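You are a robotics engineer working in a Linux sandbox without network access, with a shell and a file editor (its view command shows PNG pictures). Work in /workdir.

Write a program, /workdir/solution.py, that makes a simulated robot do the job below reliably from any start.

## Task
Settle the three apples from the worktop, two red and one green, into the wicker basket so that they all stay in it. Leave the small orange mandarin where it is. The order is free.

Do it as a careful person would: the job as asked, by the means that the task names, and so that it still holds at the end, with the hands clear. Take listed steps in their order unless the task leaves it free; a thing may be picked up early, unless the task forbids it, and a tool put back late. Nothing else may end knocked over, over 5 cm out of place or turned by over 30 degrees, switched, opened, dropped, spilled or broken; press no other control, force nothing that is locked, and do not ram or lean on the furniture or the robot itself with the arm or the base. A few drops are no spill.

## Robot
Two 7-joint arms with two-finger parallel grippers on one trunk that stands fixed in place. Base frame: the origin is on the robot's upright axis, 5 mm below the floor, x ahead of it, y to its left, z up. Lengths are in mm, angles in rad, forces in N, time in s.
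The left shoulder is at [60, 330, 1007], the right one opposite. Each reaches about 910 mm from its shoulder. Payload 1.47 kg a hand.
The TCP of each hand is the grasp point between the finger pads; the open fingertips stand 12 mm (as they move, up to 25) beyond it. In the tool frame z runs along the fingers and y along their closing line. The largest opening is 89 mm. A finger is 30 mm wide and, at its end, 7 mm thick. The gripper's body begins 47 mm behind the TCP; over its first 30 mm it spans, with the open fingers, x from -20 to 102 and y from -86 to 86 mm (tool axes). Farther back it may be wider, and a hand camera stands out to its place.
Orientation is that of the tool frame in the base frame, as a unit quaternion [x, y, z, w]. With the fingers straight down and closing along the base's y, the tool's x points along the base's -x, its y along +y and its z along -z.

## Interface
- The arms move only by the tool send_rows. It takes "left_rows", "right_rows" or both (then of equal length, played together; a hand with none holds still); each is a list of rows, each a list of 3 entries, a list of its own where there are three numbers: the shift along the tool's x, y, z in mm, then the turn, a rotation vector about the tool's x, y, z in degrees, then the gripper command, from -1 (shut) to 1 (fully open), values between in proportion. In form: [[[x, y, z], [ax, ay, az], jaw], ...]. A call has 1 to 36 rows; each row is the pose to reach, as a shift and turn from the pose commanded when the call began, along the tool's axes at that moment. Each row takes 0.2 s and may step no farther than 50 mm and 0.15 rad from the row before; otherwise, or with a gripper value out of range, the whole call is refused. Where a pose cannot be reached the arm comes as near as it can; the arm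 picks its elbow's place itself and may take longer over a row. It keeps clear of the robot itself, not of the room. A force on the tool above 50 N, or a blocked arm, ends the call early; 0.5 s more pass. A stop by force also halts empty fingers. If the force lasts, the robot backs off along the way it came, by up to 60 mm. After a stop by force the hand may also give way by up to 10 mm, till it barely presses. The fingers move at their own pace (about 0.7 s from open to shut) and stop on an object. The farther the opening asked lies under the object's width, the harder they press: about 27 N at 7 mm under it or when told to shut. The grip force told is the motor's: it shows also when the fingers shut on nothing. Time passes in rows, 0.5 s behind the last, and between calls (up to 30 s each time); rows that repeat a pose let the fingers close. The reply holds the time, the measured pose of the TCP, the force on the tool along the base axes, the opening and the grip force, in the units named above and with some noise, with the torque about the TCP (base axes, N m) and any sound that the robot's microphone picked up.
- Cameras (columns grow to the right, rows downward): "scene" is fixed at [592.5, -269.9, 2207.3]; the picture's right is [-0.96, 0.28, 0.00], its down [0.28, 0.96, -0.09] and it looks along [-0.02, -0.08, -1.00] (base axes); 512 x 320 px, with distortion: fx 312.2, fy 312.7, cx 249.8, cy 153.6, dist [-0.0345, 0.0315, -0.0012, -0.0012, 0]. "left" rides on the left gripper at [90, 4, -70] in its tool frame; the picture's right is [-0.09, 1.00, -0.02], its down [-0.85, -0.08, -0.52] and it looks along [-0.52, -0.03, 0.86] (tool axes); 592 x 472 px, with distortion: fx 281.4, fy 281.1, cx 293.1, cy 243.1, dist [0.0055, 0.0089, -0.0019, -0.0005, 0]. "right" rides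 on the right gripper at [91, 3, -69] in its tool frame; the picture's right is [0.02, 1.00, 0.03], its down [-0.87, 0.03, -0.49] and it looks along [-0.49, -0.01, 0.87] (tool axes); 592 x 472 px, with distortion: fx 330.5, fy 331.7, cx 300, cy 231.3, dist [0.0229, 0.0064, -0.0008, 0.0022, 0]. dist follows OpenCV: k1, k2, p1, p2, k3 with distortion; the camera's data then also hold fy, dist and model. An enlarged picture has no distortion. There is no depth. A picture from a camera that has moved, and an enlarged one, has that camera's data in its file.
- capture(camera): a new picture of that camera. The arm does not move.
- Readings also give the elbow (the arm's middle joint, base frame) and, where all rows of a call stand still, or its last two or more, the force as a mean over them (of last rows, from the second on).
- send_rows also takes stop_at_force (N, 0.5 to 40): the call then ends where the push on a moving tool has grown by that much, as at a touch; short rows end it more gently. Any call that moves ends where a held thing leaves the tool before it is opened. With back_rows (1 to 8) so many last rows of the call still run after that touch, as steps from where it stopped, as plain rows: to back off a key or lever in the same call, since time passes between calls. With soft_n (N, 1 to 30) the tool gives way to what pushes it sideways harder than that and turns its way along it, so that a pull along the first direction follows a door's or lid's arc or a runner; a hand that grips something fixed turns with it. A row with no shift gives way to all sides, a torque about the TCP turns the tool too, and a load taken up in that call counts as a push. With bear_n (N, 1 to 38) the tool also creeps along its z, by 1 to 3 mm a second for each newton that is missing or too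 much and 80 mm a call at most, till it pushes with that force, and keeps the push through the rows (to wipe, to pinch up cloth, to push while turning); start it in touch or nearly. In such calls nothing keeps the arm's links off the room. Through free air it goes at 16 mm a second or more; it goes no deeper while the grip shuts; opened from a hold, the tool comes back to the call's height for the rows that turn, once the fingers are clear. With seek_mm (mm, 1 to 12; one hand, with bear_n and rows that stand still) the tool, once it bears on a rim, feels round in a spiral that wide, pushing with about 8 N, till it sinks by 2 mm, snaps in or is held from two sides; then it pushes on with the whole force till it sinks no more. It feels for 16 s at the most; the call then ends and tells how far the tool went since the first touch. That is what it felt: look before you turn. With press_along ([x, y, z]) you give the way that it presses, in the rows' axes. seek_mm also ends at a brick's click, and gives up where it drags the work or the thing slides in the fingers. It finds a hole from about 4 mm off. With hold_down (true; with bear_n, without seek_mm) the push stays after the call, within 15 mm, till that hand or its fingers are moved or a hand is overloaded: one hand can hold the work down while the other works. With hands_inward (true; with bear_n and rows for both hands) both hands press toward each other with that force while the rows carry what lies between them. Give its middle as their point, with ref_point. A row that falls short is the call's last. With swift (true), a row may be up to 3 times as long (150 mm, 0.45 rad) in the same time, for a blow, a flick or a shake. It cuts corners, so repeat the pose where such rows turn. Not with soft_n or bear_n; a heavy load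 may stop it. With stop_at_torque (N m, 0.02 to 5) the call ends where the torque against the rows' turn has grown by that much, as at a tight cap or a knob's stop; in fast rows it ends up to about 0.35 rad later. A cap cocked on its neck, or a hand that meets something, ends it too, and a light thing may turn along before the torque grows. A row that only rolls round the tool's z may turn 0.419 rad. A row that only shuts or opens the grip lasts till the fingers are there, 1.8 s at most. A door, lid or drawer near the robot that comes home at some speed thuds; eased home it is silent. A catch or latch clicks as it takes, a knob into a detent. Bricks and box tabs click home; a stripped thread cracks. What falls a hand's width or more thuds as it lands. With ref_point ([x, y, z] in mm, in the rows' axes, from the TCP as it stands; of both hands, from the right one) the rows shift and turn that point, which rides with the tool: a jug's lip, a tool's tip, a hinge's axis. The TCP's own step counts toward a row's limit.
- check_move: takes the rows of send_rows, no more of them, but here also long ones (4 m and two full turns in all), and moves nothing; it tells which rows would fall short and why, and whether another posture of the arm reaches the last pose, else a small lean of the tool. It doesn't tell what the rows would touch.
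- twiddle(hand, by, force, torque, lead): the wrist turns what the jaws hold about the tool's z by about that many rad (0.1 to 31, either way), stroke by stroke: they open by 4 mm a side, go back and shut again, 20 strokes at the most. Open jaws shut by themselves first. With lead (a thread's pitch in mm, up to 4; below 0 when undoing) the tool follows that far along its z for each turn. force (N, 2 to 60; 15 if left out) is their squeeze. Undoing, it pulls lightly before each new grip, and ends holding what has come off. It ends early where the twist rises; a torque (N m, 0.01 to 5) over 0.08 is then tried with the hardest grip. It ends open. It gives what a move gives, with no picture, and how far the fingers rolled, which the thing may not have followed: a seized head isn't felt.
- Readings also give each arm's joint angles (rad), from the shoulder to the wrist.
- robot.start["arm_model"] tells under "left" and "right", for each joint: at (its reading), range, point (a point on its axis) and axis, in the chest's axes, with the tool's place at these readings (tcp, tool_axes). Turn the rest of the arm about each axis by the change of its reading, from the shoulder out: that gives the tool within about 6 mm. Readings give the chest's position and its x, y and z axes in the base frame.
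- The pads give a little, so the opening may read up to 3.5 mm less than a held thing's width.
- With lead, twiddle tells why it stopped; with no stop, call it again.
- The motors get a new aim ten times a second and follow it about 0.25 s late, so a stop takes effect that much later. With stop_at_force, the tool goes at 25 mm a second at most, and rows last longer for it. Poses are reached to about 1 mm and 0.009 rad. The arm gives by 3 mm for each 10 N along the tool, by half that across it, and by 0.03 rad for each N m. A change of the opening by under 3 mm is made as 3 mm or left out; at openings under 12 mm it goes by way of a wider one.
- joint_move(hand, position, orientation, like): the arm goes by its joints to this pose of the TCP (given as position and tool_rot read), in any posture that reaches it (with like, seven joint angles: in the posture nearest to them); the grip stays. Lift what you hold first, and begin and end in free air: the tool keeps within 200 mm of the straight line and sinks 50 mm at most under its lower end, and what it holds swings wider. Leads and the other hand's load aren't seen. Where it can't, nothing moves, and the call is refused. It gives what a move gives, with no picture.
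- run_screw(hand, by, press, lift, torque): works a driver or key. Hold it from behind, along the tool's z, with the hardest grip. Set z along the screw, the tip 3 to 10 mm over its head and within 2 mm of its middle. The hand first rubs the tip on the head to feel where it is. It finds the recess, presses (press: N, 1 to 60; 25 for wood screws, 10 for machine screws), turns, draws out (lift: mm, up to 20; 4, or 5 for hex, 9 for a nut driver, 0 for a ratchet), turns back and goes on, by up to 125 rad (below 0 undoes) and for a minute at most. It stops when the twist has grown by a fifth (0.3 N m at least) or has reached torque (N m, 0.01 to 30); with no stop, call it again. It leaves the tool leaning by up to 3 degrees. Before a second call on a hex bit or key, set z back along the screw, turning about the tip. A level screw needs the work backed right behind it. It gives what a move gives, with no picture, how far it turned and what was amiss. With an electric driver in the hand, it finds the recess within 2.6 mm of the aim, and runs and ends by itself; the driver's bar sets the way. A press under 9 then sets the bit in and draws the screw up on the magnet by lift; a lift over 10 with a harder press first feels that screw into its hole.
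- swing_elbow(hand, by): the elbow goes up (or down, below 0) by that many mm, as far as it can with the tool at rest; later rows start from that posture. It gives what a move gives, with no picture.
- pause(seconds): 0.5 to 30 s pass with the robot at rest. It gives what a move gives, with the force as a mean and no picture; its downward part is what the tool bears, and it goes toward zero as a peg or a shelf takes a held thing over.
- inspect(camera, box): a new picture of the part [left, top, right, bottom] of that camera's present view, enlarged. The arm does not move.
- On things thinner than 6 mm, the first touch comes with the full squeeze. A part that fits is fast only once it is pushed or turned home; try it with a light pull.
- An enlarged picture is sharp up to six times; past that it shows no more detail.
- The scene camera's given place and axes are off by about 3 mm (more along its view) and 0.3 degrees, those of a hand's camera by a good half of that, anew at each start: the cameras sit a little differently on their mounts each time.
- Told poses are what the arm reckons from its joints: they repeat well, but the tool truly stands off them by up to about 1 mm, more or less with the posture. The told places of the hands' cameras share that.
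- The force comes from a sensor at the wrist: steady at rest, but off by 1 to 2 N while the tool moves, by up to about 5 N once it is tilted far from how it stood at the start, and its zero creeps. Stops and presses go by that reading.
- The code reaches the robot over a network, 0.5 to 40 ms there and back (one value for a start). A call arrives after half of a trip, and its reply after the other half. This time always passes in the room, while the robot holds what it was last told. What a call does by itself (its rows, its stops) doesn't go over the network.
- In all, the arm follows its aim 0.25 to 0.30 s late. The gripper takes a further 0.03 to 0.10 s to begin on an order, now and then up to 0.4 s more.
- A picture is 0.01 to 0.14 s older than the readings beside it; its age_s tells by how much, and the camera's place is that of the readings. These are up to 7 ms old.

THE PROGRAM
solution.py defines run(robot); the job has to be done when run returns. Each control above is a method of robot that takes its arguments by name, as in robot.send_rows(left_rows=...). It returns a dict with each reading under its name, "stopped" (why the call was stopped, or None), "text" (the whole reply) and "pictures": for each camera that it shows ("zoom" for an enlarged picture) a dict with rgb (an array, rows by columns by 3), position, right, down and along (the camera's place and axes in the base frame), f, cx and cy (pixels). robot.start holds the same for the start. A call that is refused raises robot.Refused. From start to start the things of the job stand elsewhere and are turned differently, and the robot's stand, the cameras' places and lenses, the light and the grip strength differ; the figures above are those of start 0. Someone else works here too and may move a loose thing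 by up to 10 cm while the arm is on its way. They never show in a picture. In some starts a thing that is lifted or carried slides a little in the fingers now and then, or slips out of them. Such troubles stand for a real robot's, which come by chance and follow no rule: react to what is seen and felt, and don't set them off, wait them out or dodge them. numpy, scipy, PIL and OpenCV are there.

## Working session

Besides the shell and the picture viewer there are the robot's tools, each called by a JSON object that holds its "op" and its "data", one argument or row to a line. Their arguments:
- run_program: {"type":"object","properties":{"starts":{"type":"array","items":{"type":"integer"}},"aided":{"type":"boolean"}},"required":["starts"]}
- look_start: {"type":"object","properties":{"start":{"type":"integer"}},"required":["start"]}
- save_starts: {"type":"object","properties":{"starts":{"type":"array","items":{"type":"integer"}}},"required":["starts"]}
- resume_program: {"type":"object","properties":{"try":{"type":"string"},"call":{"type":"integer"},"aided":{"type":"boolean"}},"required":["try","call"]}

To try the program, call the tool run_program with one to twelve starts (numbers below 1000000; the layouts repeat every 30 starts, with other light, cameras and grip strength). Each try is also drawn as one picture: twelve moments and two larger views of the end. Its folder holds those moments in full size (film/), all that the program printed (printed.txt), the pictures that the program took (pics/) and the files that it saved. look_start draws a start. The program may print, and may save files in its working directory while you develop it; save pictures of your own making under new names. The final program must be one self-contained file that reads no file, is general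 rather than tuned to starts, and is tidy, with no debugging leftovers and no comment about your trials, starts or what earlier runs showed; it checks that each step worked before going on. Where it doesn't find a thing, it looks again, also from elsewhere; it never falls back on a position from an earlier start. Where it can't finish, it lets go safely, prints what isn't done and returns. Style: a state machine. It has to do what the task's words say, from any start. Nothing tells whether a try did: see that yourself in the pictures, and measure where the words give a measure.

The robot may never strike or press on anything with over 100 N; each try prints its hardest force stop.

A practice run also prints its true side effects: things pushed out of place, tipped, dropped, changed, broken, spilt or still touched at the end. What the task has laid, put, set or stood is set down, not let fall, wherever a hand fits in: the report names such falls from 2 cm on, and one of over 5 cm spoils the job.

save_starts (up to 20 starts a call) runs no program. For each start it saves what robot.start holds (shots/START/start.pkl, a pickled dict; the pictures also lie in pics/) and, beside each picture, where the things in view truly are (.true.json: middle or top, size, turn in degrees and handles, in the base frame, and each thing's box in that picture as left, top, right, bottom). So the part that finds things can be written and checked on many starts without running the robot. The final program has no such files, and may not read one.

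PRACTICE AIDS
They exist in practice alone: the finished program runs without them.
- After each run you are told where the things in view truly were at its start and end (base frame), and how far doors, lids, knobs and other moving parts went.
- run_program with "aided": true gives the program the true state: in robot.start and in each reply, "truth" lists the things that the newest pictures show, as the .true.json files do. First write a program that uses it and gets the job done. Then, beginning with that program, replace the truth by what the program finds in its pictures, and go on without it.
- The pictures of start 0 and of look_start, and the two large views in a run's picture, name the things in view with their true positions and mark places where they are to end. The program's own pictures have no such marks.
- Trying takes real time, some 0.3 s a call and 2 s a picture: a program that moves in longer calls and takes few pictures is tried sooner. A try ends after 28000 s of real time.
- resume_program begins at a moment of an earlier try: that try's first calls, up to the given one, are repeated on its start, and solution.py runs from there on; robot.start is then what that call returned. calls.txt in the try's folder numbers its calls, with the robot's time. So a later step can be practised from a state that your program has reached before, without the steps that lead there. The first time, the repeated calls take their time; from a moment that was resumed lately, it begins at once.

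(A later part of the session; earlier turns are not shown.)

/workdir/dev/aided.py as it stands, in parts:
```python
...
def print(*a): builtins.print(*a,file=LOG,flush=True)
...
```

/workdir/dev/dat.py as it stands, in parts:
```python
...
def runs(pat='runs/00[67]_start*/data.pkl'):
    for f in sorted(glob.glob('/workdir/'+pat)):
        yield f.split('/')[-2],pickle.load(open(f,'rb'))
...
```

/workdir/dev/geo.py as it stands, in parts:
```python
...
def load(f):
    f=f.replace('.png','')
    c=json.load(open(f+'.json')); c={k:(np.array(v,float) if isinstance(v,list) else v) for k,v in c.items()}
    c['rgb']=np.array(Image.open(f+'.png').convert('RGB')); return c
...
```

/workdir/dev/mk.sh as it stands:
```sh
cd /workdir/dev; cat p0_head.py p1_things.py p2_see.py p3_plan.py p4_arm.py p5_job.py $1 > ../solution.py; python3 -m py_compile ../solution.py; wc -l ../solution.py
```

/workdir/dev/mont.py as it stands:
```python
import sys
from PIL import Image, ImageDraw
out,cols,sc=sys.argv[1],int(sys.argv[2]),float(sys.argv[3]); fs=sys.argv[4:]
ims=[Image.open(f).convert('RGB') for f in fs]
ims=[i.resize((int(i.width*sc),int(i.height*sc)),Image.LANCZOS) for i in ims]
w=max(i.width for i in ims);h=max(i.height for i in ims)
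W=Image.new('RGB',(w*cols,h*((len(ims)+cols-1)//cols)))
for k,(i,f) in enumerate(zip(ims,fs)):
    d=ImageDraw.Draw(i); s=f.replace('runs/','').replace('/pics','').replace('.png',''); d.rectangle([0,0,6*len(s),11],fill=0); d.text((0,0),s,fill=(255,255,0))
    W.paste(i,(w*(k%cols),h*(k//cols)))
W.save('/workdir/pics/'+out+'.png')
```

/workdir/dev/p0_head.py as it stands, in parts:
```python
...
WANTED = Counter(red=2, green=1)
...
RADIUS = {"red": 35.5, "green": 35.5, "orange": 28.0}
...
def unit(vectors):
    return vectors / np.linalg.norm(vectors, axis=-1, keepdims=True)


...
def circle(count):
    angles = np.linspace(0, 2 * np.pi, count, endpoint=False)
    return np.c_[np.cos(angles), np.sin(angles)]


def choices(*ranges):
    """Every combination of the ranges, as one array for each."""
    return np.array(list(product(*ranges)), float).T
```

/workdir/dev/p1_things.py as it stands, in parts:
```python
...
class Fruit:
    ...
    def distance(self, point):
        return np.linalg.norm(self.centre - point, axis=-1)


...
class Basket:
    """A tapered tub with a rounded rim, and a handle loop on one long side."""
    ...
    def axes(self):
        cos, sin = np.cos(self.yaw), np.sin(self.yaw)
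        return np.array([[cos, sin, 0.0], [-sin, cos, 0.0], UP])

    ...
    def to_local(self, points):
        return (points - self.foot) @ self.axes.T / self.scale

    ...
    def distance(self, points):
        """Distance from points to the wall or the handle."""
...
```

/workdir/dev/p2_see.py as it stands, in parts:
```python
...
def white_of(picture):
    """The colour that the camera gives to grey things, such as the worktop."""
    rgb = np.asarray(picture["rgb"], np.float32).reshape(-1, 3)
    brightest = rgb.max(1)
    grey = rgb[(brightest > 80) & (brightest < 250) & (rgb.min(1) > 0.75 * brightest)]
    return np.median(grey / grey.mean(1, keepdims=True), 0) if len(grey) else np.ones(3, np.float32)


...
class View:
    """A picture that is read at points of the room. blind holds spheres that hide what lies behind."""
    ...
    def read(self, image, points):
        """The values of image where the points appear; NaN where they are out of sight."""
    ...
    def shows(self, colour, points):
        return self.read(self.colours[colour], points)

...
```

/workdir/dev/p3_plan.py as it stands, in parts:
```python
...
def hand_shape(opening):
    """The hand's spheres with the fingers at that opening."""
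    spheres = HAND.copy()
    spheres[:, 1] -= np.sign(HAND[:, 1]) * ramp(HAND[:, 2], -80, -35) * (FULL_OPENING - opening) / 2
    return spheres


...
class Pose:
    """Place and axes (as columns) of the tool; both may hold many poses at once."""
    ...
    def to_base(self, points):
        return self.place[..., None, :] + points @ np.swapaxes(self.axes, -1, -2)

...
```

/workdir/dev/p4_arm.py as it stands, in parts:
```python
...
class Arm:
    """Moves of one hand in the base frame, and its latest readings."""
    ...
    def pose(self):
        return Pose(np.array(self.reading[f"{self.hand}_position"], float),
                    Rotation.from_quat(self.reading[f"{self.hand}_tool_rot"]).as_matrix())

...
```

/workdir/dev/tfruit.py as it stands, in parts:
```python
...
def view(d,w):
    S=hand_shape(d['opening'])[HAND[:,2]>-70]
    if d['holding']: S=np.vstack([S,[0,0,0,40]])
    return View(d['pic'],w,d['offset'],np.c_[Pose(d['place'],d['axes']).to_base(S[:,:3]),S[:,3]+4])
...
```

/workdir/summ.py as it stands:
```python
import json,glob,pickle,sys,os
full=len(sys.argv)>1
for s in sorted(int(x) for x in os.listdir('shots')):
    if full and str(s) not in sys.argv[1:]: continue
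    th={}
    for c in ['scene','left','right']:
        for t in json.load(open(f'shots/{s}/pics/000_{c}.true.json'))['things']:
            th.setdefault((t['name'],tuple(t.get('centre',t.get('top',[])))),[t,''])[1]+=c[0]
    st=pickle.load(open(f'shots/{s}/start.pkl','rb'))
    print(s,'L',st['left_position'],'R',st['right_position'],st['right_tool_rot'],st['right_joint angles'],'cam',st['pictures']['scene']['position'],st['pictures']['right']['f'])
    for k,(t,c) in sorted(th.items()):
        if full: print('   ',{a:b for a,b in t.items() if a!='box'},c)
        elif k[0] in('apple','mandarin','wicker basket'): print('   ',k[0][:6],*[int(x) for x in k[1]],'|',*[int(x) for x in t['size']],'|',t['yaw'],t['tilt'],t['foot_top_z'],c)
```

{"op": "save_starts", "data": {
  "starts": [1040,1041,1042,1043,1044,1045,1046,1047,1048,1049,1050,1051,1052,1053,1054,1055,1056,1057,1058,1059]
}}

```text
shots/1040: start.pkl, pics/000_scene.true.json, pics/000_right.true.json, pics/000_left.true.json
shots/1041: start.pkl, pics/000_scene.true.json, pics/000_right.true.json, pics/000_left.true.json
shots/1042: start.pkl, pics/000_scene.true.json, pics/000_right.true.json, pics/000_left.true.json
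shots/1043: start.pkl, pics/000_scene.true.json, pics/000_right.true.json, pics/000_left.true.json
shots/1044: start.pkl, pics/000_scene.true.json, pics/000_right.true.json, pics/000_left.true.json
shots/1045: start.pkl, pics/000_scene.true.json, pics/000_right.true.json, pics/000_left.true.json
shots/1046: start.pkl, pics/000_scene.true.json, pics/000_right.true.json, pics/000_left.true.json
shots/1047: start.pkl, pics/000_scene.true.json, pics/000_right.true.json, pics/000_left.true.json
shots/1048: start.pkl, pics/000_scene.true.json, pics/000_right.true.json, pics/000_left.true.json
shots/1049: start.pkl, pics/000_scene.true.json, pics/000_right.true.json, pics/000_left.true.json
shots/1050: start.pkl, pics/000_scene.true.json, pics/000_right.true.json, pics/000_left.true.json
shots/1051: start.pkl, pics/000_scene.true.json, pics/000_right.true.json, pics/000_left.true.json
shots/1052: start.pkl, pics/000_scene.true.json, pics/000_right.true.json, pics/000_left.true.json
shots/1053: start.pkl, pics/000_scene.true.json, pics/000_right.true.json, pics/000_left.true.json
shots/1054: start.pkl, pics/000_scene.true.json, pics/000_right.true.json, pics/000_left.true.json
shots/1055: start.pkl, pics/000_scene.true.json, pics/000_right.true.json, pics/000_left.true.json
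shots/1056: start.pkl, pics/000_scene.true.json, pics/000_right.true.json, pics/000_left.true.json
shots/1057: start.pkl, pics/000_scene.true.json, pics/000_right.true.json, pics/000_left.true.json
shots/1058: start.pkl, pics/000_scene.true.json, pics/000_right.true.json, pics/000_left.true.json
shots/1059: start.pkl, pics/000_scene.true.json, pics/000_right.true.json, pics/000_left.true.json
```

{"op": "save_starts", "data": {
  "starts": [1060,1061,1062,1063,1064,1065,1066,1067,1068,1069,1070,1071,1072,1073,1074,1075,1076,1077,1078,1079]
}}

```text
shots/1060: start.pkl, pics/000_scene.true.json, pics/000_right.true.json, pics/000_left.true.json
shots/1061: start.pkl, pics/000_scene.true.json, pics/000_right.true.json, pics/000_left.true.json
shots/1062: start.pkl, pics/000_scene.true.json, pics/000_right.true.json, pics/000_left.true.json
shots/1063: start.pkl, pics/000_scene.true.json, pics/000_right.true.json, pics/000_left.true.json
shots/1064: start.pkl, pics/000_scene.true.json, pics/000_right.true.json, pics/000_left.true.json
shots/1065: start.pkl, pics/000_scene.true.json, pics/000_right.true.json, pics/000_left.true.json
shots/1066: start.pkl, pics/000_scene.true.json, pics/000_right.true.json, pics/000_left.true.json
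shots/1067: start.pkl, pics/000_scene.true.json, pics/000_right.true.json, pics/000_left.true.json
shots/1068: start.pkl, pics/000_scene.true.json, pics/000_right.true.json, pics/000_left.true.json
shots/1069: start.pkl, pics/000_scene.true.json, pics/000_right.true.json, pics/000_left.true.json
shots/1070: start.pkl, pics/000_scene.true.json, pics/000_right.true.json, pics/000_left.true.json
shots/1071: start.pkl, pics/000_scene.true.json, pics/000_right.true.json, pics/000_left.true.json
shots/1072: start.pkl, pics/000_scene.true.json, pics/000_right.true.json, pics/000_left.true.json
shots/1073: start.pkl, pics/000_scene.true.json, pics/000_right.true.json, pics/000_left.true.json
shots/1074: start.pkl, pics/000_scene.true.json, pics/000_right.true.json, pics/000_left.true.json
shots/1075: start.pkl, pics/000_scene.true.json, pics/000_right.true.json, pics/000_left.true.json
shots/1076: start.pkl, pics/000_scene.true.json, pics/000_right.true.json, pics/000_left.true.json
shots/1077: start.pkl, pics/000_scene.true.json, pics/000_right.true.json, pics/000_left.true.json
shots/1078: start.pkl, pics/000_scene.true.json, pics/000_right.true.json, pics/000_left.true.json
shots/1079: start.pkl, pics/000_scene.true.json, pics/000_right.true.json, pics/000_left.true.json
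```

{"op": "save_starts", "data": {
  "starts": [1080,1081,1082,1083,1084,1085,1086,1087,1088,1089,1090,1091,1092,1093,1094,1095,1096,1097,1098,1099]
}}

```text
shots/1080: start.pkl, pics/000_scene.true.json, pics/000_right.true.json, pics/000_left.true.json
shots/1081: start.pkl, pics/000_scene.true.json, pics/000_right.true.json, pics/000_left.true.json
shots/1082: start.pkl, pics/000_scene.true.json, pics/000_right.true.json, pics/000_left.true.json
shots/1083: start.pkl, pics/000_scene.true.json, pics/000_right.true.json, pics/000_left.true.json
shots/1084: start.pkl, pics/000_scene.true.json, pics/000_right.true.json, pics/000_left.true.json
shots/1085: start.pkl, pics/000_scene.true.json, pics/000_right.true.json, pics/000_left.true.json
shots/1086: start.pkl, pics/000_scene.true.json, pics/000_right.true.json, pics/000_left.true.json
shots/1087: start.pkl, pics/000_scene.true.json, pics/000_right.true.json, pics/000_left.true.json
shots/1088: start.pkl, pics/000_scene.true.json, pics/000_right.true.json, pics/000_left.true.json
shots/1089: start.pkl, pics/000_scene.true.json, pics/000_right.true.json, pics/000_left.true.json
shots/1090: start.pkl, pics/000_scene.true.json, pics/000_right.true.json, pics/000_left.true.json
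shots/1091: start.pkl, pics/000_scene.true.json, pics/000_right.true.json, pics/000_left.true.json
shots/1092: start.pkl, pics/000_scene.true.json, pics/000_right.true.json, pics/000_left.true.json
shots/1093: start.pkl, pics/000_scene.true.json, pics/000_right.true.json, pics/000_left.true.json
shots/1094: start.pkl, pics/000_scene.true.json, pics/000_right.true.json, pics/000_left.true.json
shots/1095: start.pkl, pics/000_scene.true.json, pics/000_right.true.json, pics/000_left.true.json
shots/1096: start.pkl, pics/000_scene.true.json, pics/000_right.true.json, pics/000_left.true.json
shots/1097: start.pkl, pics/000_scene.true.json, pics/000_right.true.json, pics/000_left.true.json
shots/1098: start.pkl, pics/000_scene.true.json, pics/000_right.true.json, pics/000_left.true.json
shots/1099: start.pkl, pics/000_scene.true.json, pics/000_right.true.json, pics/000_left.true.json
```

{"op": "save_starts", "data": {
  "starts": [1100,1101,1102,1103,1104,1105,1106,1107,1108,1109,1110,1111,1112,1113,1114,1115,1116,1117,1118,1119]
}}

```text
shots/1100: start.pkl, pics/000_scene.true.json, pics/000_right.true.json, pics/000_left.true.json
shots/1101: start.pkl, pics/000_scene.true.json, pics/000_right.true.json, pics/000_left.true.json
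shots/1102: start.pkl, pics/000_scene.true.json, pics/000_right.true.json, pics/000_left.true.json
shots/1103: start.pkl, pics/000_scene.true.json, pics/000_right.true.json, pics/000_left.true.json
shots/1104: start.pkl, pics/000_scene.true.json, pics/000_right.true.json, pics/000_left.true.json
shots/1105: start.pkl, pics/000_scene.true.json, pics/000_right.true.json, pics/000_left.true.json
shots/1106: start.pkl, pics/000_scene.true.json, pics/000_right.true.json, pics/000_left.true.json
shots/1107: start.pkl, pics/000_scene.true.json, pics/000_right.true.json, pics/000_left.true.json
shots/1108: start.pkl, pics/000_scene.true.json, pics/000_right.true.json, pics/000_left.true.json
shots/1109: start.pkl, pics/000_scene.true.json, pics/000_right.true.json, pics/000_left.true.json
shots/1110: start.pkl, pics/000_scene.true.json, pics/000_right.true.json, pics/000_left.true.json
shots/1111: start.pkl, pics/000_scene.true.json, pics/000_right.true.json, pics/000_left.true.json
shots/1112: start.pkl, pics/000_scene.true.json, pics/000_right.true.json, pics/000_left.true.json
shots/1113: start.pkl, pics/000_scene.true.json, pics/000_right.true.json, pics/000_left.true.json
shots/1114: start.pkl, pics/000_scene.true.json, pics/000_right.true.json, pics/000_left.true.json
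shots/1115: start.pkl, pics/000_scene.true.json, pics/000_right.true.json, pics/000_left.true.json
shots/1116: start.pkl, pics/000_scene.true.json, pics/000_right.true.json, pics/000_left.true.json
shots/1117: start.pkl, pics/000_scene.true.json, pics/000_right.true.json, pics/000_left.true.json
shots/1118: start.pkl, pics/000_scene.true.json, pics/000_right.true.json, pics/000_left.true.json
shots/1119: start.pkl, pics/000_scene.true.json, pics/000_right.true.json, pics/000_left.true.json
```

```bash
cd /workdir && cat > dev/camstat.py <<'EOF'
import glob,numpy as np,cv2,sys
from PIL import Image
R=[]
for d in sorted(glob.glob('shots/*'),key=lambda s:int(s[6:])):
  for cam in('right','left','scene'):
    a=np.array(Image.open(d+'/pics/000_%s.png'%cam).convert('RGB')); f=a.reshape(-1,3).astype(float)
    g=cv2.cvtColor(a,cv2.COLOR_RGB2GRAY).astype(np.float32); lap=np.abs(cv2.Laplacian(g,-1))
    b=f.max(1); grey=f[(b>60)&(b<250)&(f.min(1)>0.7*b)]; w=np.median(grey/grey.mean(1,keepdims=True),0)
    R.append((int(d[6:]),cam,a.mean(),100*(b>252).mean(),np.median(lap),np.percentile(lap,99),w[0]-w[2],w[1]-1))
for cam in('right','left','scene'):
  r=[x for x in R if x[1]==cam]; print(cam,len(r))
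  for k,n in enumerate(['mean','clip','grain','sharp','warm','green']):
    s=sorted(r,key=lambda x:x[k+2]); fm=lambda x:'%d:%.3g'%(x[0],x[k+2])
    print('  ',n,*map(fm,s[:4]),'| med %.3g |'%s[len(s)//2][k+2],*map(fm,s[-(9 if k<2 else 4):]))
EOF
python3 dev/camstat.py
```

```text
right 140
   mean 1040:87.8 1078:102 1010:103 2:105 | med 125 | 4:143 16:144 1031:145 19:146 1113:146 1026:147 1114:147 1007:149 1064:163
   clip 0:0 2:0 1010:0 1034:0 | med 1.65 | 16:12.6 19:13.2 14:13.4 1011:13.9 1017:14 1114:14.1 1007:15.1 4:15.1 1064:24.4
   grain 0:2 3:2 1025:2 1:3 | med 4 | 1050:7 1051:7 1055:7 1094:7
   sharp 0:25 1070:25 1025:26 1034:28 | med 59 | 1047:118 1042:127 1113:128 1072:133
   warm 1089:-0.18 1011:-0.143 1015:-0.135 1006:-0.133 | med -0.00275 | 10:0.117 1062:0.128 1016:0.185 1106:0.185
   green 11:-0.0642 1079:-0.061 1005:-0.0581 1003:-0.0543 | med -0.0137 | 1084:0.029 1091:0.0304 2:0.0345 1017:0.0372
left 140
   mean 1066:90.5 1102:90.8 1015:98.6 1081:101 | med 123 | 1003:139 1083:139 1047:140 1031:142 1108:142 1119:144 1005:149 1051:150 1099:155
   clip 0:0 3:0 7:0 1066:0 | med 1.44 | 1118:12.4 1116:13.5 16:15.1 1072:15.6 1119:16 1047:16 1005:17.6 1051:17.7 1099:22.7
   grain 16:2 1029:2 3:3 4:3 | med 4 | 1082:6 1087:6 1102:6 1114:6
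   sharp 1086:24 1024:28 1057:28 1069:28 | med 57 | 1008:122 1026:122 1119:122 1062:124
   warm 1058:-0.204 1098:-0.197 1117:-0.155 1072:-0.144 | med -0.00425 | 1039:0.134 1016:0.138 1003:0.147 1027:0.254
   green 9:-0.0711 1047:-0.0621 1103:-0.0562 1053:-0.0538 | med -0.00431 | 3:0.0387 1078:0.0428 1022:0.0467 1023:0.051
scene 140
   mean 1043:98.2 1066:104 1045:108 1041:110 | med 135 | 1029:150 1027:152 1094:153 1064:153 1099:154 4:156 1020:156 1048:156 1034:162
   clip 3:0 19:0 1005:0 1015:0 | med 2.89 | 1020:9.94 1062:11 1064:11 1094:11.1 4:12.4 1027:12.8 1048:14.2 1044:15.2 1034:23.4
   grain 1031:3 1036:3 1043:3 4:4 | med 5 | 1059:8 1092:8 1119:8 1071:9
   sharp 1043:55 1041:61 17:63 12:64 | med 116 | 1071:164 1112:165 1014:166 1054:173
   warm 1059:-0.174 1051:-0.124 13:-0.122 1101:-0.0972 | med 0.0363 | 1099:0.165 1029:0.167 1040:0.204 1074:0.263
   green 1055:-0.0611 15:-0.0587 1042:-0.05 1104:-0.0481 | med -0.00503 | 1118:0.047 0:0.0483 1076:0.0485 1013:0.06
```

```bash
cd /workdir && python3 dev/mont.py mx 4 0.53 runs/022_start20/pics/000_right.png runs/022_start24/pics/000_right.png shots/1040/pics/000_right.png shots/1064/pics/000_right.png shots/1089/pics/000_right.png shots/1106/pics/000_right.png shots/1016/pics/000_right.png shots/1010/pics/000_right.png; cat dev/tfruit.py dev/tz.py dev/summ.py
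```

```text
import sys,time
from dat import *
src=''.join(open(f).read() for f in('p0_head.py','p1_things.py','p2_see.py','p3_plan.py'))
exec(src)
def view(d,w):
    S=hand_shape(d['opening'])[HAND[:,2]>-70]
    if d['holding']: S=np.vstack([S,[0,0,0,40]])
    return View(d['pic'],w,d['offset'],np.c_[Pose(d['place'],d['axes']).to_base(S[:,:3]),S[:,3]+4])
def crop(d,c):
    import geo
    p={k:(np.array(v,float) if isinstance(v,list) else v) for k,v in d['pic'].items()}; b0=unit(c-p['position'])
    a=unit(np.cross(p['down'],b0));b=np.cross(b0,a); g=np.linspace(-80,80,200)
    uv=geo.proj(p,c+g[None,:,None]*a+g[:,None,None]*b).reshape(200,200,2).astype(np.float32)
    return cv2.remap(p['rgb'],uv,None,cv2.INTER_LINEAR)
if __name__=='__main__':
  ims=[];lab=[];ok=0
  for n,D in runs('runs/%s_start*/data.pkl'%sys.argv[1]):
    w=white_of(D[1]['pic']); top=[t for t in D[1]['truth'] if t['name']=='wicker basket'][0]['foot_top_z'][0]
    for i,d in enumerate(D):
        if d['tag'] not in('find_apple','approach','carry','check_basket'): continue
        v=view(d,w); B=Basket(**d['basket']); r=Room(top,B); r.note_fruit(v); F=r.fruit
        T=[t for t in d['truth'] if t['name'] in('apple','mandarin') and t['centre'][2]<top+100]
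        for f in F:
            if not [t for t in T if f.distance(t['centre'])<18 and (t['name']=='mandarin')==(f.colour=='orange')]:
                print('FALSE',n,i,d['tag'],f.colour,f.centre.round(),round(min(f.distance(t['centre']) for t in T))); ims.append(crop(d,f.centre)); lab.append('F %s %d %s'%(n[9:],i,f.colour))
        for t in T:
            c=np.array(t['centre']); vis=np.isfinite(v.shows('red',c+np.c_[circle(24)*t['size'][0]*.6,np.zeros(24)])).mean()
            if B.holds(c)!=(d['tag'] in('carry','check_basket')): continue
            if vis>0.7:
                if any(f.distance(c)<18 and (t['name']=='mandarin')==(f.colour=='orange') for f in F): ok+=1
                else: print('MISS',n,i,d['tag'],t['name'],c,round(vis,2),t.get('tilt')); ims.append(crop(d,c)); lab.append('M %s %d'%(n[9:],i))
  print(ok,len(ims))
  if ims: sheet('a',ims[:48],8,1,lab[:48])
from tfruit import *
import json
def truth(s):
    th={}
    for c in ['scene','left','right']:
        for t in json.load(open(f'/workdir/shots/{s%30}/pics/000_{c}.true.json'))['things']: th[(t['name'],tuple(t['centre']))]=t
    return list(th.values())
if __name__=='__main__':
  E={}
  for n,D in runs('runs/%s_start*/data.pkl'%sys.argv[1]):
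    T=truth(int(n[9:])); w=white_of(D[1]['pic'])
    for i,d in enumerate(D):
        if d['tag'] not in('find_apple','approach'): continue
        B=Basket(**d['basket'])
        for f in view(d,w).fruit(B.foot[2],B):
            if B.holds(f.centre): continue
            e=min([f.centre-t['centre'] for t in T if t['name']==('mandarin' if f.colour=='orange' else 'apple')]+[np.full(3,99)],key=np.linalg.norm)
            if np.linalg.norm(e)>20:
                if f.colour!='orange' or e[0]!=99: print(n,i,f.colour,f.centre.round(),e.round())
            else: E.setdefault((d['tag'],f.colour=='orange',bool(f.distance(d['place'])<125)),[]).append(e)
  for k,e in E.items(): e=np.array(e); print(k,len(e),e.mean(0).round(1),e.std(0).round(1),e.min(0).round(1),e.max(0).round(1))
import sys,glob,re,pickle,numpy as np
for f in sorted(glob.glob('/workdir/runs/%s_start*/log.txt'%sys.argv[1])):
    L=open(f).read(); D=pickle.load(open(f.replace('log.txt','data.pkl'),'rb'))
    early=[round(float(x)) if x!='None' else None for x in re.findall(r'EARLY (\S+)',L)]
    st=re.findall(r'^([A-Z_]+)$',L,re.M)
    line=f"{f.split('/')[-2]} n{len(st)} early {early} jm {L.count('joint_move')} el {L.count('swing_elbow')} chk {sum(d['tag']=='check_basket' for d in D)} off {D[-1]['offset'].round(1)} h {D[-1]['basket']['handle_sides']}"
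    odd=[l.strip()[:230] for l in L.split('\n') if 'STOP' in l and 'as much as was asked' not in l]
    if D[0]['truth']:
        b=[t for t in D[1]['truth'] if t['name']=='wicker basket'][0];sc=b['size'][0]/335;yw=np.radians(b['yaw']);z=b['foot_top_z'][0]
        B=[d for d in D if d['tag']=='set_down'][0]['basket']
        line+=f" Berr {B['x']-b['centre'][0]+6*np.sin(yw):.1f} {B['y']-b['centre'][1]-6*np.cos(yw):.1f} z {B['rim_z']-143*B['scale']-z:.1f} sc {B['scale']-sc:.3f} yaw {np.degrees(np.arctan(np.tan(B['yaw']-yw))):.1f} hs {round(np.cos(B['yaw']-yw))}"
        for d in D:
            if d['tag'] in('grip','set_down'):
                e=min([(np.array(t['centre'])-d['place'])@d['axes'] for t in d['truth'] if t['name']=='apple'],key=np.linalg.norm); line+=(' ' if d['tag']=='grip' else '>')+str(e.round().astype(int).tolist()).replace(' ','')
    print(line)
    for o in odd: print('      ',o)
```

View /workdir/pics/mx.png

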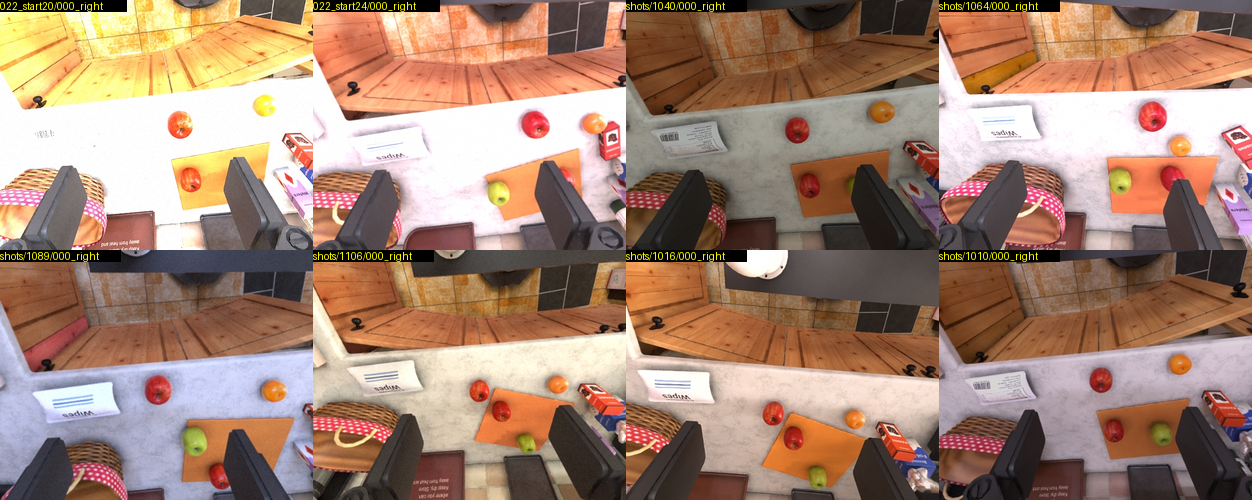

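```bash
cd /workdir/dev && cat dat.py && python3 tfruit.py 023 | tail -40 && cat > thue.py <<'EOF'
from tfruit import *
for n,D in runs('runs/%s/data.pkl'%sys.argv[1]):
    w=white_of(D[1]['pic']); print(n,'white',w.round(3))
    for i,d in enumerate(D[5:8]):
        v=view(d,w); raw=np.float32(d['pic']['rgb'])
        for t in d['truth']:
            if t['name'] not in('apple','mandarin'): continue
            c=np.array(t['centre']); P=c+np.vstack([circle(24)*r for r in np.linspace(.1,.42,8)])*t['size'][0]@v.axes[:2]
            x=v.read(raw,P)
            if np.isnan(x).any(): continue
            h=cv2.cvtColor(np.float32(x/w)[None],cv2.COLOR_RGB2HSV)[0]; h[:,0]=(h[:,0]+90)%360-90
            print('  ',i,t['name'][:5],c,'clip',(x>248).mean(0).round(2),'rgb',np.median(x,0).round(),'hue',np.percentile(h[:,0],[10,50,90]).round(),'sat',np.percentile(h[:,1],[10,50]).round(2),{k[0]:round(float(v.shows(k,P).mean()),2) for k in RADIUS})
EOF
python3 thue.py '023_start2[04]'; python3 thue.py '016_start1[04]'
```

```text
import pickle,glob,numpy as np
from PIL import Image, ImageDraw
def runs(pat='runs/00[67]_start*/data.pkl'):
    for f in sorted(glob.glob('/workdir/'+pat)):
        yield f.split('/')[-2],pickle.load(open(f,'rb'))
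def sheet(name,ims,cols,sc=1.0,labels=None):
    ims=[Image.fromarray(np.ascontiguousarray(i)).convert('RGB') for i in ims]
    ims=[i.resize((int(i.width*sc),int(i.height*sc)),Image.LANCZOS) for i in ims]
    w=max(i.width for i in ims);h=max(i.height for i in ims)
    W=Image.new('RGB',(w*cols,h*((len(ims)+cols-1)//cols)))
    for k,i in enumerate(ims):
        if labels:
            d=ImageDraw.Draw(i); s=labels[k]; d.rectangle([0,0,6*len(s),11],fill=0); d.text((0,0),s,fill=(255,255,0))
        W.paste(i,(w*(k%cols),h*(k//cols)))
    W.save('/workdir/pics/'+name+'.png')
MISS 023_start20 5 find_apple apple [ 467. -218.  933.] 1.0 0
MISS 023_start20 5 find_apple mandarin [427.   9. 924.] 1.0 0
MISS 023_start20 6 find_apple apple [ 689. -178.  941.] 1.0 0
MISS 023_start20 6 find_apple apple [ 467. -218.  933.] 1.0 0
MISS 023_start20 7 find_apple apple [ 689. -178.  941.] 1.0 0
MISS 023_start20 8 find_apple apple [ 467. -218.  933.] 1.0 0
MISS 023_start20 11 find_apple apple [ 689. -178.  941.] 1.0 0
MISS 023_start20 11 find_apple mandarin [427.   9. 924.] 1.0 0
MISS 023_start20 12 find_apple apple [ 689. -178.  941.] 1.0 0
MISS 023_start20 12 find_apple apple [ 467. -218.  933.] 0.83 0
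MISS 023_start20 21 find_apple apple [ 467. -218.  933.] 1.0 0
MISS 023_start20 21 find_apple mandarin [427.   9. 924.] 1.0 0
MISS 023_start20 22 find_apple apple [ 689. -178.  941.] 1.0 0
MISS 023_start20 22 find_apple apple [ 467. -218.  933.] 1.0 0
MISS 023_start20 23 find_apple apple [ 689. -178.  941.] 1.0 0
MISS 023_start20 24 find_apple apple [ 467. -218.  933.] 1.0 0
MISS 023_start20 27 find_apple apple [ 689. -178.  941.] 1.0 0
MISS 023_start20 27 find_apple mandarin [427.   9. 924.] 1.0 0
FALSE 023_start24 5 find_apple orange [473. 103. 934.] 178
FALSE 023_start24 23 find_apple orange [472. 103. 934.] 212
FALSE 023_start29 5 find_apple orange [481. 156. 926.] 303
FALSE 023_start29 6 find_apple orange [481. 154. 928.] 302
FALSE 023_start29 7 find_apple orange [481. 155. 926.] 303
FALSE 023_start29 13 find_apple orange [482. 155. 928.] 302
FALSE 023_start29 19 find_apple red [771. 159. 957.] 20
MISS 023_start29 19 find_apple apple [783. 164. 942.] 1.0 0
57 26
023_start20 white [1.054 0.985 0.959]
   0 apple [ 467. -218.  933.] clip [0.59 0.   0.  ] rgb [250.  91.  46.] hue [ 9. 15. 25.] sat [0.52 0.78] {'r': 0.58, 'g': 0.01, 'o': 0.59}
   0 manda [427.   9. 924.] clip [0.95 0.46 0.  ] rgb [254. 243.  78.] hue [44. 63. 76.] sat [0.26 0.67] {'r': 0.0, 'g': 0.69, 'o': 0.1}
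   1 apple [ 689. -178.  941.] clip [0.62 0.   0.  ] rgb [252.  97.  47.] hue [10. 15. 24.] sat [0.6  0.78] {'r': 0.57, 'g': 0.0, 'o': 0.66}
   1 apple [707. -10. 941.] clip [0.42 0.61 0.  ] rgb [239. 252.  95.] hue [65. 69. 77.] sat [0.44 0.61] {'r': 0.0, 'g': 0.93, 'o': 0.0}
   1 apple [ 467. -218.  933.] clip [0.62 0.01 0.  ] rgb [251.  98.  59.] hue [ 9. 14. 26.] sat [0.43 0.74] {'r': 0.6, 'g': 0.01, 'o': 0.5}
   2 apple [ 689. -178.  941.] clip [0.68 0.   0.  ] rgb [252. 117.  60.] hue [12. 19. 28.] sat [0.55 0.73] {'r': 0.38, 'g': 0.0, 'o': 0.78}
023_start24 white [1.055 0.956 0.989]
   0 apple [ 719. -165.  949.] clip [0.39 0.33 0.  ] rgb [243. 238.  99.] hue [65. 69. 73.] sat [0.47 0.6 ] {'r': 0.0, 'g': 0.95, 'o': 0.0}
   0 apple [460. -74. 941.] clip [0.19 0.   0.  ] rgb [220.  59.  65.] hue [-5. -2.  8.] sat [0.54 0.71] {'r': 0.97, 'g': 0.0, 'o': 0.04}
   1 apple [460. -74. 941.] clip [0.2 0.  0. ] rgb [222.  61.  65.] hue [-5. -2.  9.] sat [0.52 0.7 ] {'r': 0.96, 'g': 0.0, 'o': 0.04}
   1 manda [472. 103. 932.] clip [0.93 0.01 0.  ] rgb [254. 158.  92.] hue [22. 28. 35.] sat [0.33 0.61] {'r': 0.03, 'g': 0.0, 'o': 0.84}
   2 apple [460. -74. 941.] clip [0.19 0.   0.  ] rgb [216.  67.  62.] hue [-4.  2. 10.] sat [0.56 0.7 ] {'r': 0.97, 'g': 0.0, 'o': 0.03}
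016_start10 white [1.064 0.99  0.946]
   0 apple [ 687. -163.  938.] clip [0. 0. 0.] rgb [185.  52.  34.] hue [ 2.  7. 13.] sat [0.59 0.79] {'r': 0.99, 'g': 0.0, 'o': 0.1}
   0 apple [735. -70. 939.] clip [0. 0. 0.] rgb [160. 163.  48.] hue [60. 68. 72.] sat [0.56 0.7 ] {'r': 0.0, 'g': 1.0, 'o': 0.0}
   0 apple [ 457. -304.  930.] clip [0. 0. 0.] rgb [171.  43.  31.] hue [ 0.  5. 13.] sat [0.64 0.79] {'r': 0.96, 'g': 0.0, 'o': 0.06}
   0 manda [484.  30. 922.] clip [0.2 0.  0. ] rgb [237. 127.  38.] hue [27. 30. 32.] sat [0.58 0.81] {'r': 0.0, 'g': 0.0, 'o': 0.99}
   1 apple [ 457. -304.  930.] clip [0. 0. 0.] rgb [151.  37.  24.] hue [ 1.  7. 13.] sat [0.68 0.81] {'r': 0.97, 'g': 0.0, 'o': 0.08}
   2 apple [ 457. -304.  930.] clip [0. 0. 0.] rgb [160.  39.  29.] hue [-1.  2. 12.] sat [0.63 0.79] {'r': 0.96, 'g': 0.0, 'o': 0.04}
016_start14 white [0.93  1.005 1.065]
   0 apple [646. -97. 941.] clip [0. 0. 0.] rgb [146. 177.  57.] hue [68. 71. 75.] sat [0.55 0.69] {'r': 0.0, 'g': 1.0, 'o': 0.0}
   0 apple [406. -40. 933.] clip [0. 0. 0.] rgb [173.  61.  36.] hue [ 6. 11. 16.] sat [0.63 0.8 ] {'r': 0.9, 'g': 0.0, 'o': 0.26}
   1 apple [406. -40. 933.] clip [0. 0. 0.] rgb [184.  65.  38.] hue [ 5. 11. 17.] sat [0.64 0.82] {'r': 0.87, 'g': 0.0, 'o': 0.3}
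   2 apple [406. -40. 933.] clip [0. 0. 0.] rgb [156.  47.  29.] hue [ 4.  7. 17.] sat [0.61 0.82] {'r': 0.89, 'g': 0.0, 'o': 0.13}
```

```bash
cd /workdir/dev && python3 summ.py 023; cat > diag.py <<'EOF'


def run(robot):
    import pickle
    arm=Arm(robot,'right'); s=robot.start; p=arm.pose
    r=robot.capture(camera='right'); T=r['truth']
    b=[t for t in T if t['name']=='wicker basket'][0];sc=b['size'][0]/335;yw=np.radians(b['yaw']);z=b['foot_top_z'][0]
    B=Basket(b['centre'][0]-6*np.sin(yw),b['centre'][1]+6*np.cos(yw),yw,z+146.5*sc,sc,(1,))
    a=min([t for t in T if t['name']=='apple'],key=lambda t:np.linalg.norm(t['centre']-p.place)); c=np.array(a['centre'])
    S=hand_shape(arm.opening); g=B.distance(p.to_base(S[:,:3]))-S[:,3]; o=np.argsort(g)[:3]
    print('F',s['right_contact_force'],'T',s['right_ft_torque'],'w',arm.opening,'off',((c-p.place)@p.axes).round(),'size',a['size'],'local',B.to_local(c).round(),'apple-wall',B.distance(c).round(),'hand',[(S[i,:3].tolist(),round(g[i])) for i in o],'z',p.axes[:,2].round(2),'x',p.axes[:,0].round(2))
    robot.inspect(camera='scene',box=[290,70,470,230])
EOF
sh mk.sh diag.py
```

```text
023_start20 n15 early [7] jm 2 el 3 chk 3 off [1.5 1.4] h (1, -1) Berr 1.6 -0.3 z 2.5 sc 0.000 yaw 0.4 hs 1 [1,1,-1]>[-2,1,3]
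023_start24 n25 early [2, 0, 4] jm 1 el 0 chk 7 off [1.  2.4] h (1, -1) Berr 0.1 2.4 z 3.7 sc -0.004 yaw 0.5 hs -1 [0,2,1]>[0,1,2] [-3,2,-1]>[-3,0,0] [-1,2,2]>[-1,1,2]
023_start29 n28 early [6, 6, 28, 4] jm 1 el 2 chk 3 off [2.3 1.4] h (-1,) Berr -1.0 0.1 z 6.1 sc -0.005 yaw 0.5 hs -1 [0,-1,2]>[-2,0,5] [-1,0,2]>[-2,-1,3] [-3,1,3]>[-8,0,4]>[-8,0,5]
1045 ../solution.py
```

{"op": "resume_program", "data": {
  "try": "022_start29",
  "call": 77,
  "aided": true
}}

```text
start 29: the program ran to its end; ended at 170 s after 2 calls; force stops 0; side effects: apple is still touched; picture: runs/030_start29/film.png
truly, at the start (base frame, mm): apple middle [783.0, 164.0, 942.0], turned 36.0 degrees; wicker basket middle [748.0, -552.0, 997.0], turned -85.0 degrees; apple middle [721.0, -65.0, 942.0], turned -2.0 degrees; apple middle [497.0, -169.0, 935.0], turned 164.0 degrees; mandarin middle [481.0, 156.0, 924.0], turned -74.0 degrees
truly, at the end (base frame, mm): apple middle [696.0, -508.0, 1022.0], turned -68.0 degrees; wicker basket middle [745.0, -549.0, 997.0], turned -85.0 degrees; apple middle [758.0, -607.0, 942.0], turned 171.0 degrees; apple middle [792.0, -533.0, 940.0], turned 144.0 degrees; wipes packet middle [534.0, -417.0, 924.0], turned 98.0 degrees; cake dome middle [663.0, -849.0, 1040.0], turned -85.0 degrees; scone middle [663.0, -849.0, 1000.0], turned -85.0 degrees; cake stand middle [663.0, -849.0, 939.0], turned -85.0 degrees; filter basket middle [924.0, -789.0, 1129.0], slid to 0.0 (shut 0.0, open 125.0); coffee jug middle [944.0, -786.0, 998.0], turned 165.0 degrees; wrapped bacon parcel middle [429.0, -744.0, 933.0]; tea tray middle [1025.0, -315.0, 1102.0], turned -85.0 degrees; filter coffee maker middle [969.0,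 -844.0, 1061.0], turned -93.0 degrees
truly, parts that move: filter basket slides from 0 (shut) to 125 (open) mm: 0 at the start, 0 to 0 on the way, 0 at the end; kitchen scale tare button slides from 0 (shut) to 2 (open) mm: -0 at the start, -0 to -0 on the way, -0 at the end
F [-0.3, 1.0, -2.3] T [-0.2, -0.11, -0.02] w 67.2 off [-26.   0.   3.] size [75.0, 75.0, 65.0] local [-47. -53. 125.] apple-wall 41.0 hand [([-45.0, 7.0, -91.0], 17), ([-45.0, -7.0, -91.0], 21), ([-7.0, 41.2, -24.0], 26)] z [ 0.12 -0.03 -0.99] x [ 0.86 -0.5   0.12]
```

{"op": "resume_program", "data": {
  "try": "022_start29",
  "call": 89,
  "aided": true
}}

```text
start 29: the program ran to its end; ended at 194 s after 2 calls; force stops 0; side effects: basket was pushed out of place; apple is still touched; picture: runs/031_start29/film.png
truly, at the start (base frame, mm): apple middle [783.0, 164.0, 942.0], turned 36.0 degrees; wicker basket middle [748.0, -552.0, 997.0], turned -85.0 degrees; apple middle [721.0, -65.0, 942.0], turned -2.0 degrees; apple middle [497.0, -169.0, 935.0], turned 164.0 degrees; mandarin middle [481.0, 156.0, 924.0], turned -74.0 degrees
truly, at the end (base frame, mm): apple middle [690.0, -514.0, 1068.0], turned -63.0 degrees; wicker basket middle [667.0, -574.0, 997.0], turned 6.0 degrees; apple middle [612.0, -419.0, 936.0], turned -16.0 degrees; wipes packet middle [510.0, -414.0, 926.0], turned 74.0 degrees; cake dome middle [663.0, -849.0, 1040.0], turned -85.0 degrees; scone middle [663.0, -849.0, 1000.0], turned -85.0 degrees; filter basket middle [924.0, -789.0, 1129.0], slid to 0.0 (shut 0.0, open 125.0); cake stand middle [663.0, -849.0, 939.0], turned -85.0 degrees; tea tray middle [1025.0, -315.0, 1102.0], turned -85.0 degrees; coffee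 jug middle [944.0, -786.0, 998.0], turned 165.0 degrees; wrapped bacon parcel middle [429.0, -744.0, 933.0]; filter coffee maker middle [969.0, -844.0, 1061.0], turned -93.0 degrees
truly, parts that move: filter basket slides from 0 (shut) to 125 (open) mm: 0 at the start, 0 to 0 on the way, 0 at the end
F [-0.1, 0.2, -1.6] T [0.05, -0.04, 0.0] w 69.2 off [-20.   0.  -9.] size [75.0, 75.0, 65.0] local [ 30.  54. 173.] apple-wall 53.0 hand [([9.0, -38.2, 7.0], 2), ([-9.0, -38.2, 7.0], 4), ([-8.0, -40.2, -8.0], 14)] z [ 0.13 -0.   -0.99] x [0.96 0.24 0.12]
```

```bash
cd /workdir/dev && cat > tseat.py <<'EOF'
from tfruit import *
import json,glob
def seat(v,colour,pose,radius,pull=0.002):
    x,z=choices(range(-34,15,2),range(-16,27,2)); seats=np.c_[x,0*x,z]
    C=pose.to_base(seats); bearing=unit(C-v.origin); a=unit(np.cross(bearing,v.axes[1])); ring=circle(48)@np.stack([a,np.cross(bearing,a)],1)
    dist=np.linalg.norm(C-v.origin,axis=1); ring*= (radius/np.sqrt(1-(radius/dist)**2))[:,None,None]
    s=sum(np.nan_to_num(v.shows(colour,C[:,None]+(1-k)*ring)-v.shows(colour,C[:,None]+(1+k)*ring),nan=0.5) for k in(.04,.1,.16)).mean(1)/3
    b=np.argmax(s-pull*np.linalg.norm(seats,axis=1)); return seats[b],s[b]
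if __name__=='__main__':
  E=[]
  for n,D in runs('runs/0[12][0356]_start*/data.pkl'):
    if not D[1].get('truth') or 'holding' not in D[1]: continue
    w=white_of(D[1]['pic'])
    for i,d in enumerate(D):
        if not d['holding'] or d['tag'] not in('carry','set_down'): continue
        v=View(d['pic'],w,d['offset']);p=Pose(d['place'],d['axes'])
        col=max(WANTED,key=lambda c:np.nanmean(v.shows(c,p.place+15*circle(12)@v.axes[:2])))
        t=min([(np.array(t['centre'])-d['place'])@d['axes'] for t in d['truth'] if t['name']=='apple'],key=np.linalg.norm)
        e,s=seat(v,col,p,d['opening']/2+1.5); E.append(np.r_[e-t,s,col=='red'])
        if np.linalg.norm(e-t)>8 or np.linalg.norm(t)>10: print(n,i,col,t.round(),e,round(s,2),d['opening'])
  E=np.array(E)
  for k in(0,1): e=E[E[:,4]==k,:4]; print(len(e),e.mean(0).round(2),e.std(0).round(2),e.min(0).round(2),e.max(0).round(2))
  for k in(88,90,95,98,103,105,117,151,204):
    f='/workdir/runs/022_start29/pics/%03d_right'%k; pic=json.load(open(f+'.json')); pic['rgb']=np.array(Image.open(f+'.png').convert('RGB'))
    if k==88: print(pic.keys())
    d=D[-1]; q=dict(d['pic'],rgb=pic['rgb']); print(k,seat(View(q,w,d['offset']),'red',Pose(d['place'],d['axes']),37))
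EOF
python3 tseat.py
```

```text
016_start12 9 red [-4. -0. 10.] [-2. -0.  8.] 0.73 73.3
016_start12 10 red [-4.  0.  9.] [ 6.  0. -4.] 0.6 73.3
016_start12 16 red [-4.  0.  6.] [ 2.  0. -8.] 0.6 71.1
016_start14 10 red [-2. -1.  7.] [4. 0. 0.] 0.7 71.6
016_start14 16 green [-2.  1.  1.] [ 4.  0. -6.] 0.77 70.4
016_start15 9 red [-2.  0. 10.] [0. 0. 8.] 0.74 73.3
016_start15 10 red [-2. -0. 10.] [2. 0. 6.] 0.65 73.3
016_start17 10 red [-2.  0.  4.] [ 2.  0. -6.] 0.64 67.5
016_start18 10 red [-3. -0.  7.] [4. 0. 0.] 0.69 68.8
016_start18 16 red [ 0. -0.  1.] [ 6.  0. -8.] 0.7 69.8
016_start32 16 green [-1. -2.  1.] [-6. -0.  8.] 0.74 71.6
016_start32 17 green [ 0. -1.  1.] [-8. -0.  8.] 0.65 71.6
016_start35 9 red [-6.  0.  1.] [ 2.  0. -6.] 0.71 65.6
016_start36 10 red [-4.  0. 10.] [2. 0. 4.] 0.73 70.4
016_start36 11 red [-6. -0. 10.] [4. 0. 0.] 0.7 70.4
020_start60 9 red [ 5.  0. 19.] [10.  0. 14.] 0.74 69.7
020_start60 10 red [ 5.  1. 20.] [ 8.  0. 14.] 0.62 69.7
020_start60 11 red [ 5.  0. 20.] [10.  0. 14.] 0.72 69.7
020_start60 12 red [ 5.  0. 20.] [12.  0.  8.] 0.52 69.7
020_start60 22 red [ 1. -0.  1.] [  6.   0. -10.] 0.53 68.3
020_start61 14 red [3. 1. 0.] [ 8.  0. -6.] 0.66 71.6
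020_start65 27 green [-9. -0.  5.] [-6. -0.  4.] 0.72 64.3
020_start65 28 green [-8. -0.  5.] [  4.   0. -12.] 0.6 64.3
020_start65 29 green [-9.  0.  5.] [-4. -0.  2.] 0.68 64.3
020_start65 31 green [-8. -1.  5.] [  4.   0. -10.] 0.6 64.3
023_start24 19 green [-3.  0. -0.] [ 2.  0. -8.] 0.73 71.5
52 [ 1.25 -0.16 -2.2   0.73] [3.4  0.87 4.66 0.1 ] [ -8.19  -2.11 -16.6    0.12] [12.25  1.82  7.36  0.87]
100 [ 2.86  0.05 -3.16  0.71] [2.43 0.78 3.44 0.07] [ -3.49  -1.92 -14.12   0.52] [10.22  2.47  5.02  0.88]
dict_keys(['position', 'right', 'down', 'along', 'f', 'cx', 'cy', 'fy', 'dist', 'model', 'age_s', 'rgb'])
88 (array([-12.,  -0.,   2.]), np.float32(0.6316908))
90 (array([-16.,  -0.,   6.]), np.float32(0.55083543))
95 (array([-20.,  -0.,   4.]), np.float32(0.6420907))
98 (array([-28.,  -0.,   8.]), np.float32(0.57504654))
103 (array([-28.,  -0.,   4.]), np.float32(0.5773421))
105 (array([-34.,  -0.,   8.]), np.float32(0.5041207))
117 (array([-34.,  -0.,   6.]), np.float32(0.5639942))
151 (array([-34.,  -0.,   6.]), np.float32(0.5456564))
204 (array([-14.,  -0., -16.]), np.float32(0.45724252))
```

{"op": "resume_program", "data": {
  "try": "022_start29",
  "call": 67,
  "aided": true
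}}

```text
start 29: the program ran to its end; ended at 146 s after 2 calls; force stops 0; side effects: apple is still touched; picture: runs/032_start29/film.png
truly, at the start (base frame, mm): apple middle [783.0, 164.0, 942.0], turned 36.0 degrees; wicker basket middle [748.0, -552.0, 997.0], turned -85.0 degrees; apple middle [721.0, -65.0, 942.0], turned -2.0 degrees; apple middle [497.0, -169.0, 935.0], turned 164.0 degrees; mandarin middle [481.0, 156.0, 924.0], turned -74.0 degrees
truly, at the end (base frame, mm): apple middle [629.0, -511.0, 1162.0], turned -48.0 degrees; wicker basket middle [748.0, -552.0, 997.0], turned -85.0 degrees; apple middle [761.0, -610.0, 942.0], turned 171.0 degrees; apple middle [795.0, -536.0, 940.0], turned 142.0 degrees; wipes packet middle [534.0, -417.0, 924.0], turned 98.0 degrees; cake dome middle [663.0, -849.0, 1040.0], turned -85.0 degrees; scone middle [663.0, -849.0, 1000.0], turned -85.0 degrees; wrapped bacon parcel middle [429.0, -744.0, 933.0]; filter basket middle [924.0, -789.0, 1129.0], slid to 0.0 (shut 0.0, open 125.0); cake stand middle [663.0, -849.0, 939.0], turned -85.0 degrees; tea tray middle [1025.0, -315.0, 1102.0], turned -85.0 degrees
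truly, parts that move: filter basket slides from 0 (shut) to 125 (open) mm: 0 at the start, 0 to 0 on the way, 0 at the end; kitchen scale tare button slides from 0 (shut) to 2 (open) mm: -0 at the start, -0 to -0 on the way, -0 at the end
F [0.0, -0.1, -2.2] T [0.0, -0.08, -0.02] w 69.5 off [-16.   1.   3.] size [75.0, 75.0, 65.0] local [ -53. -126.  271.] apple-wall 71.0 hand [([-9.0, -38.35, 7.0], 63), ([-8.0, -40.35, -8.0], 75), ([9.0, -38.35, 7.0], 75)] z [ 0.55 -0.17 -0.82] x [ 0.78 -0.25  0.57]
```

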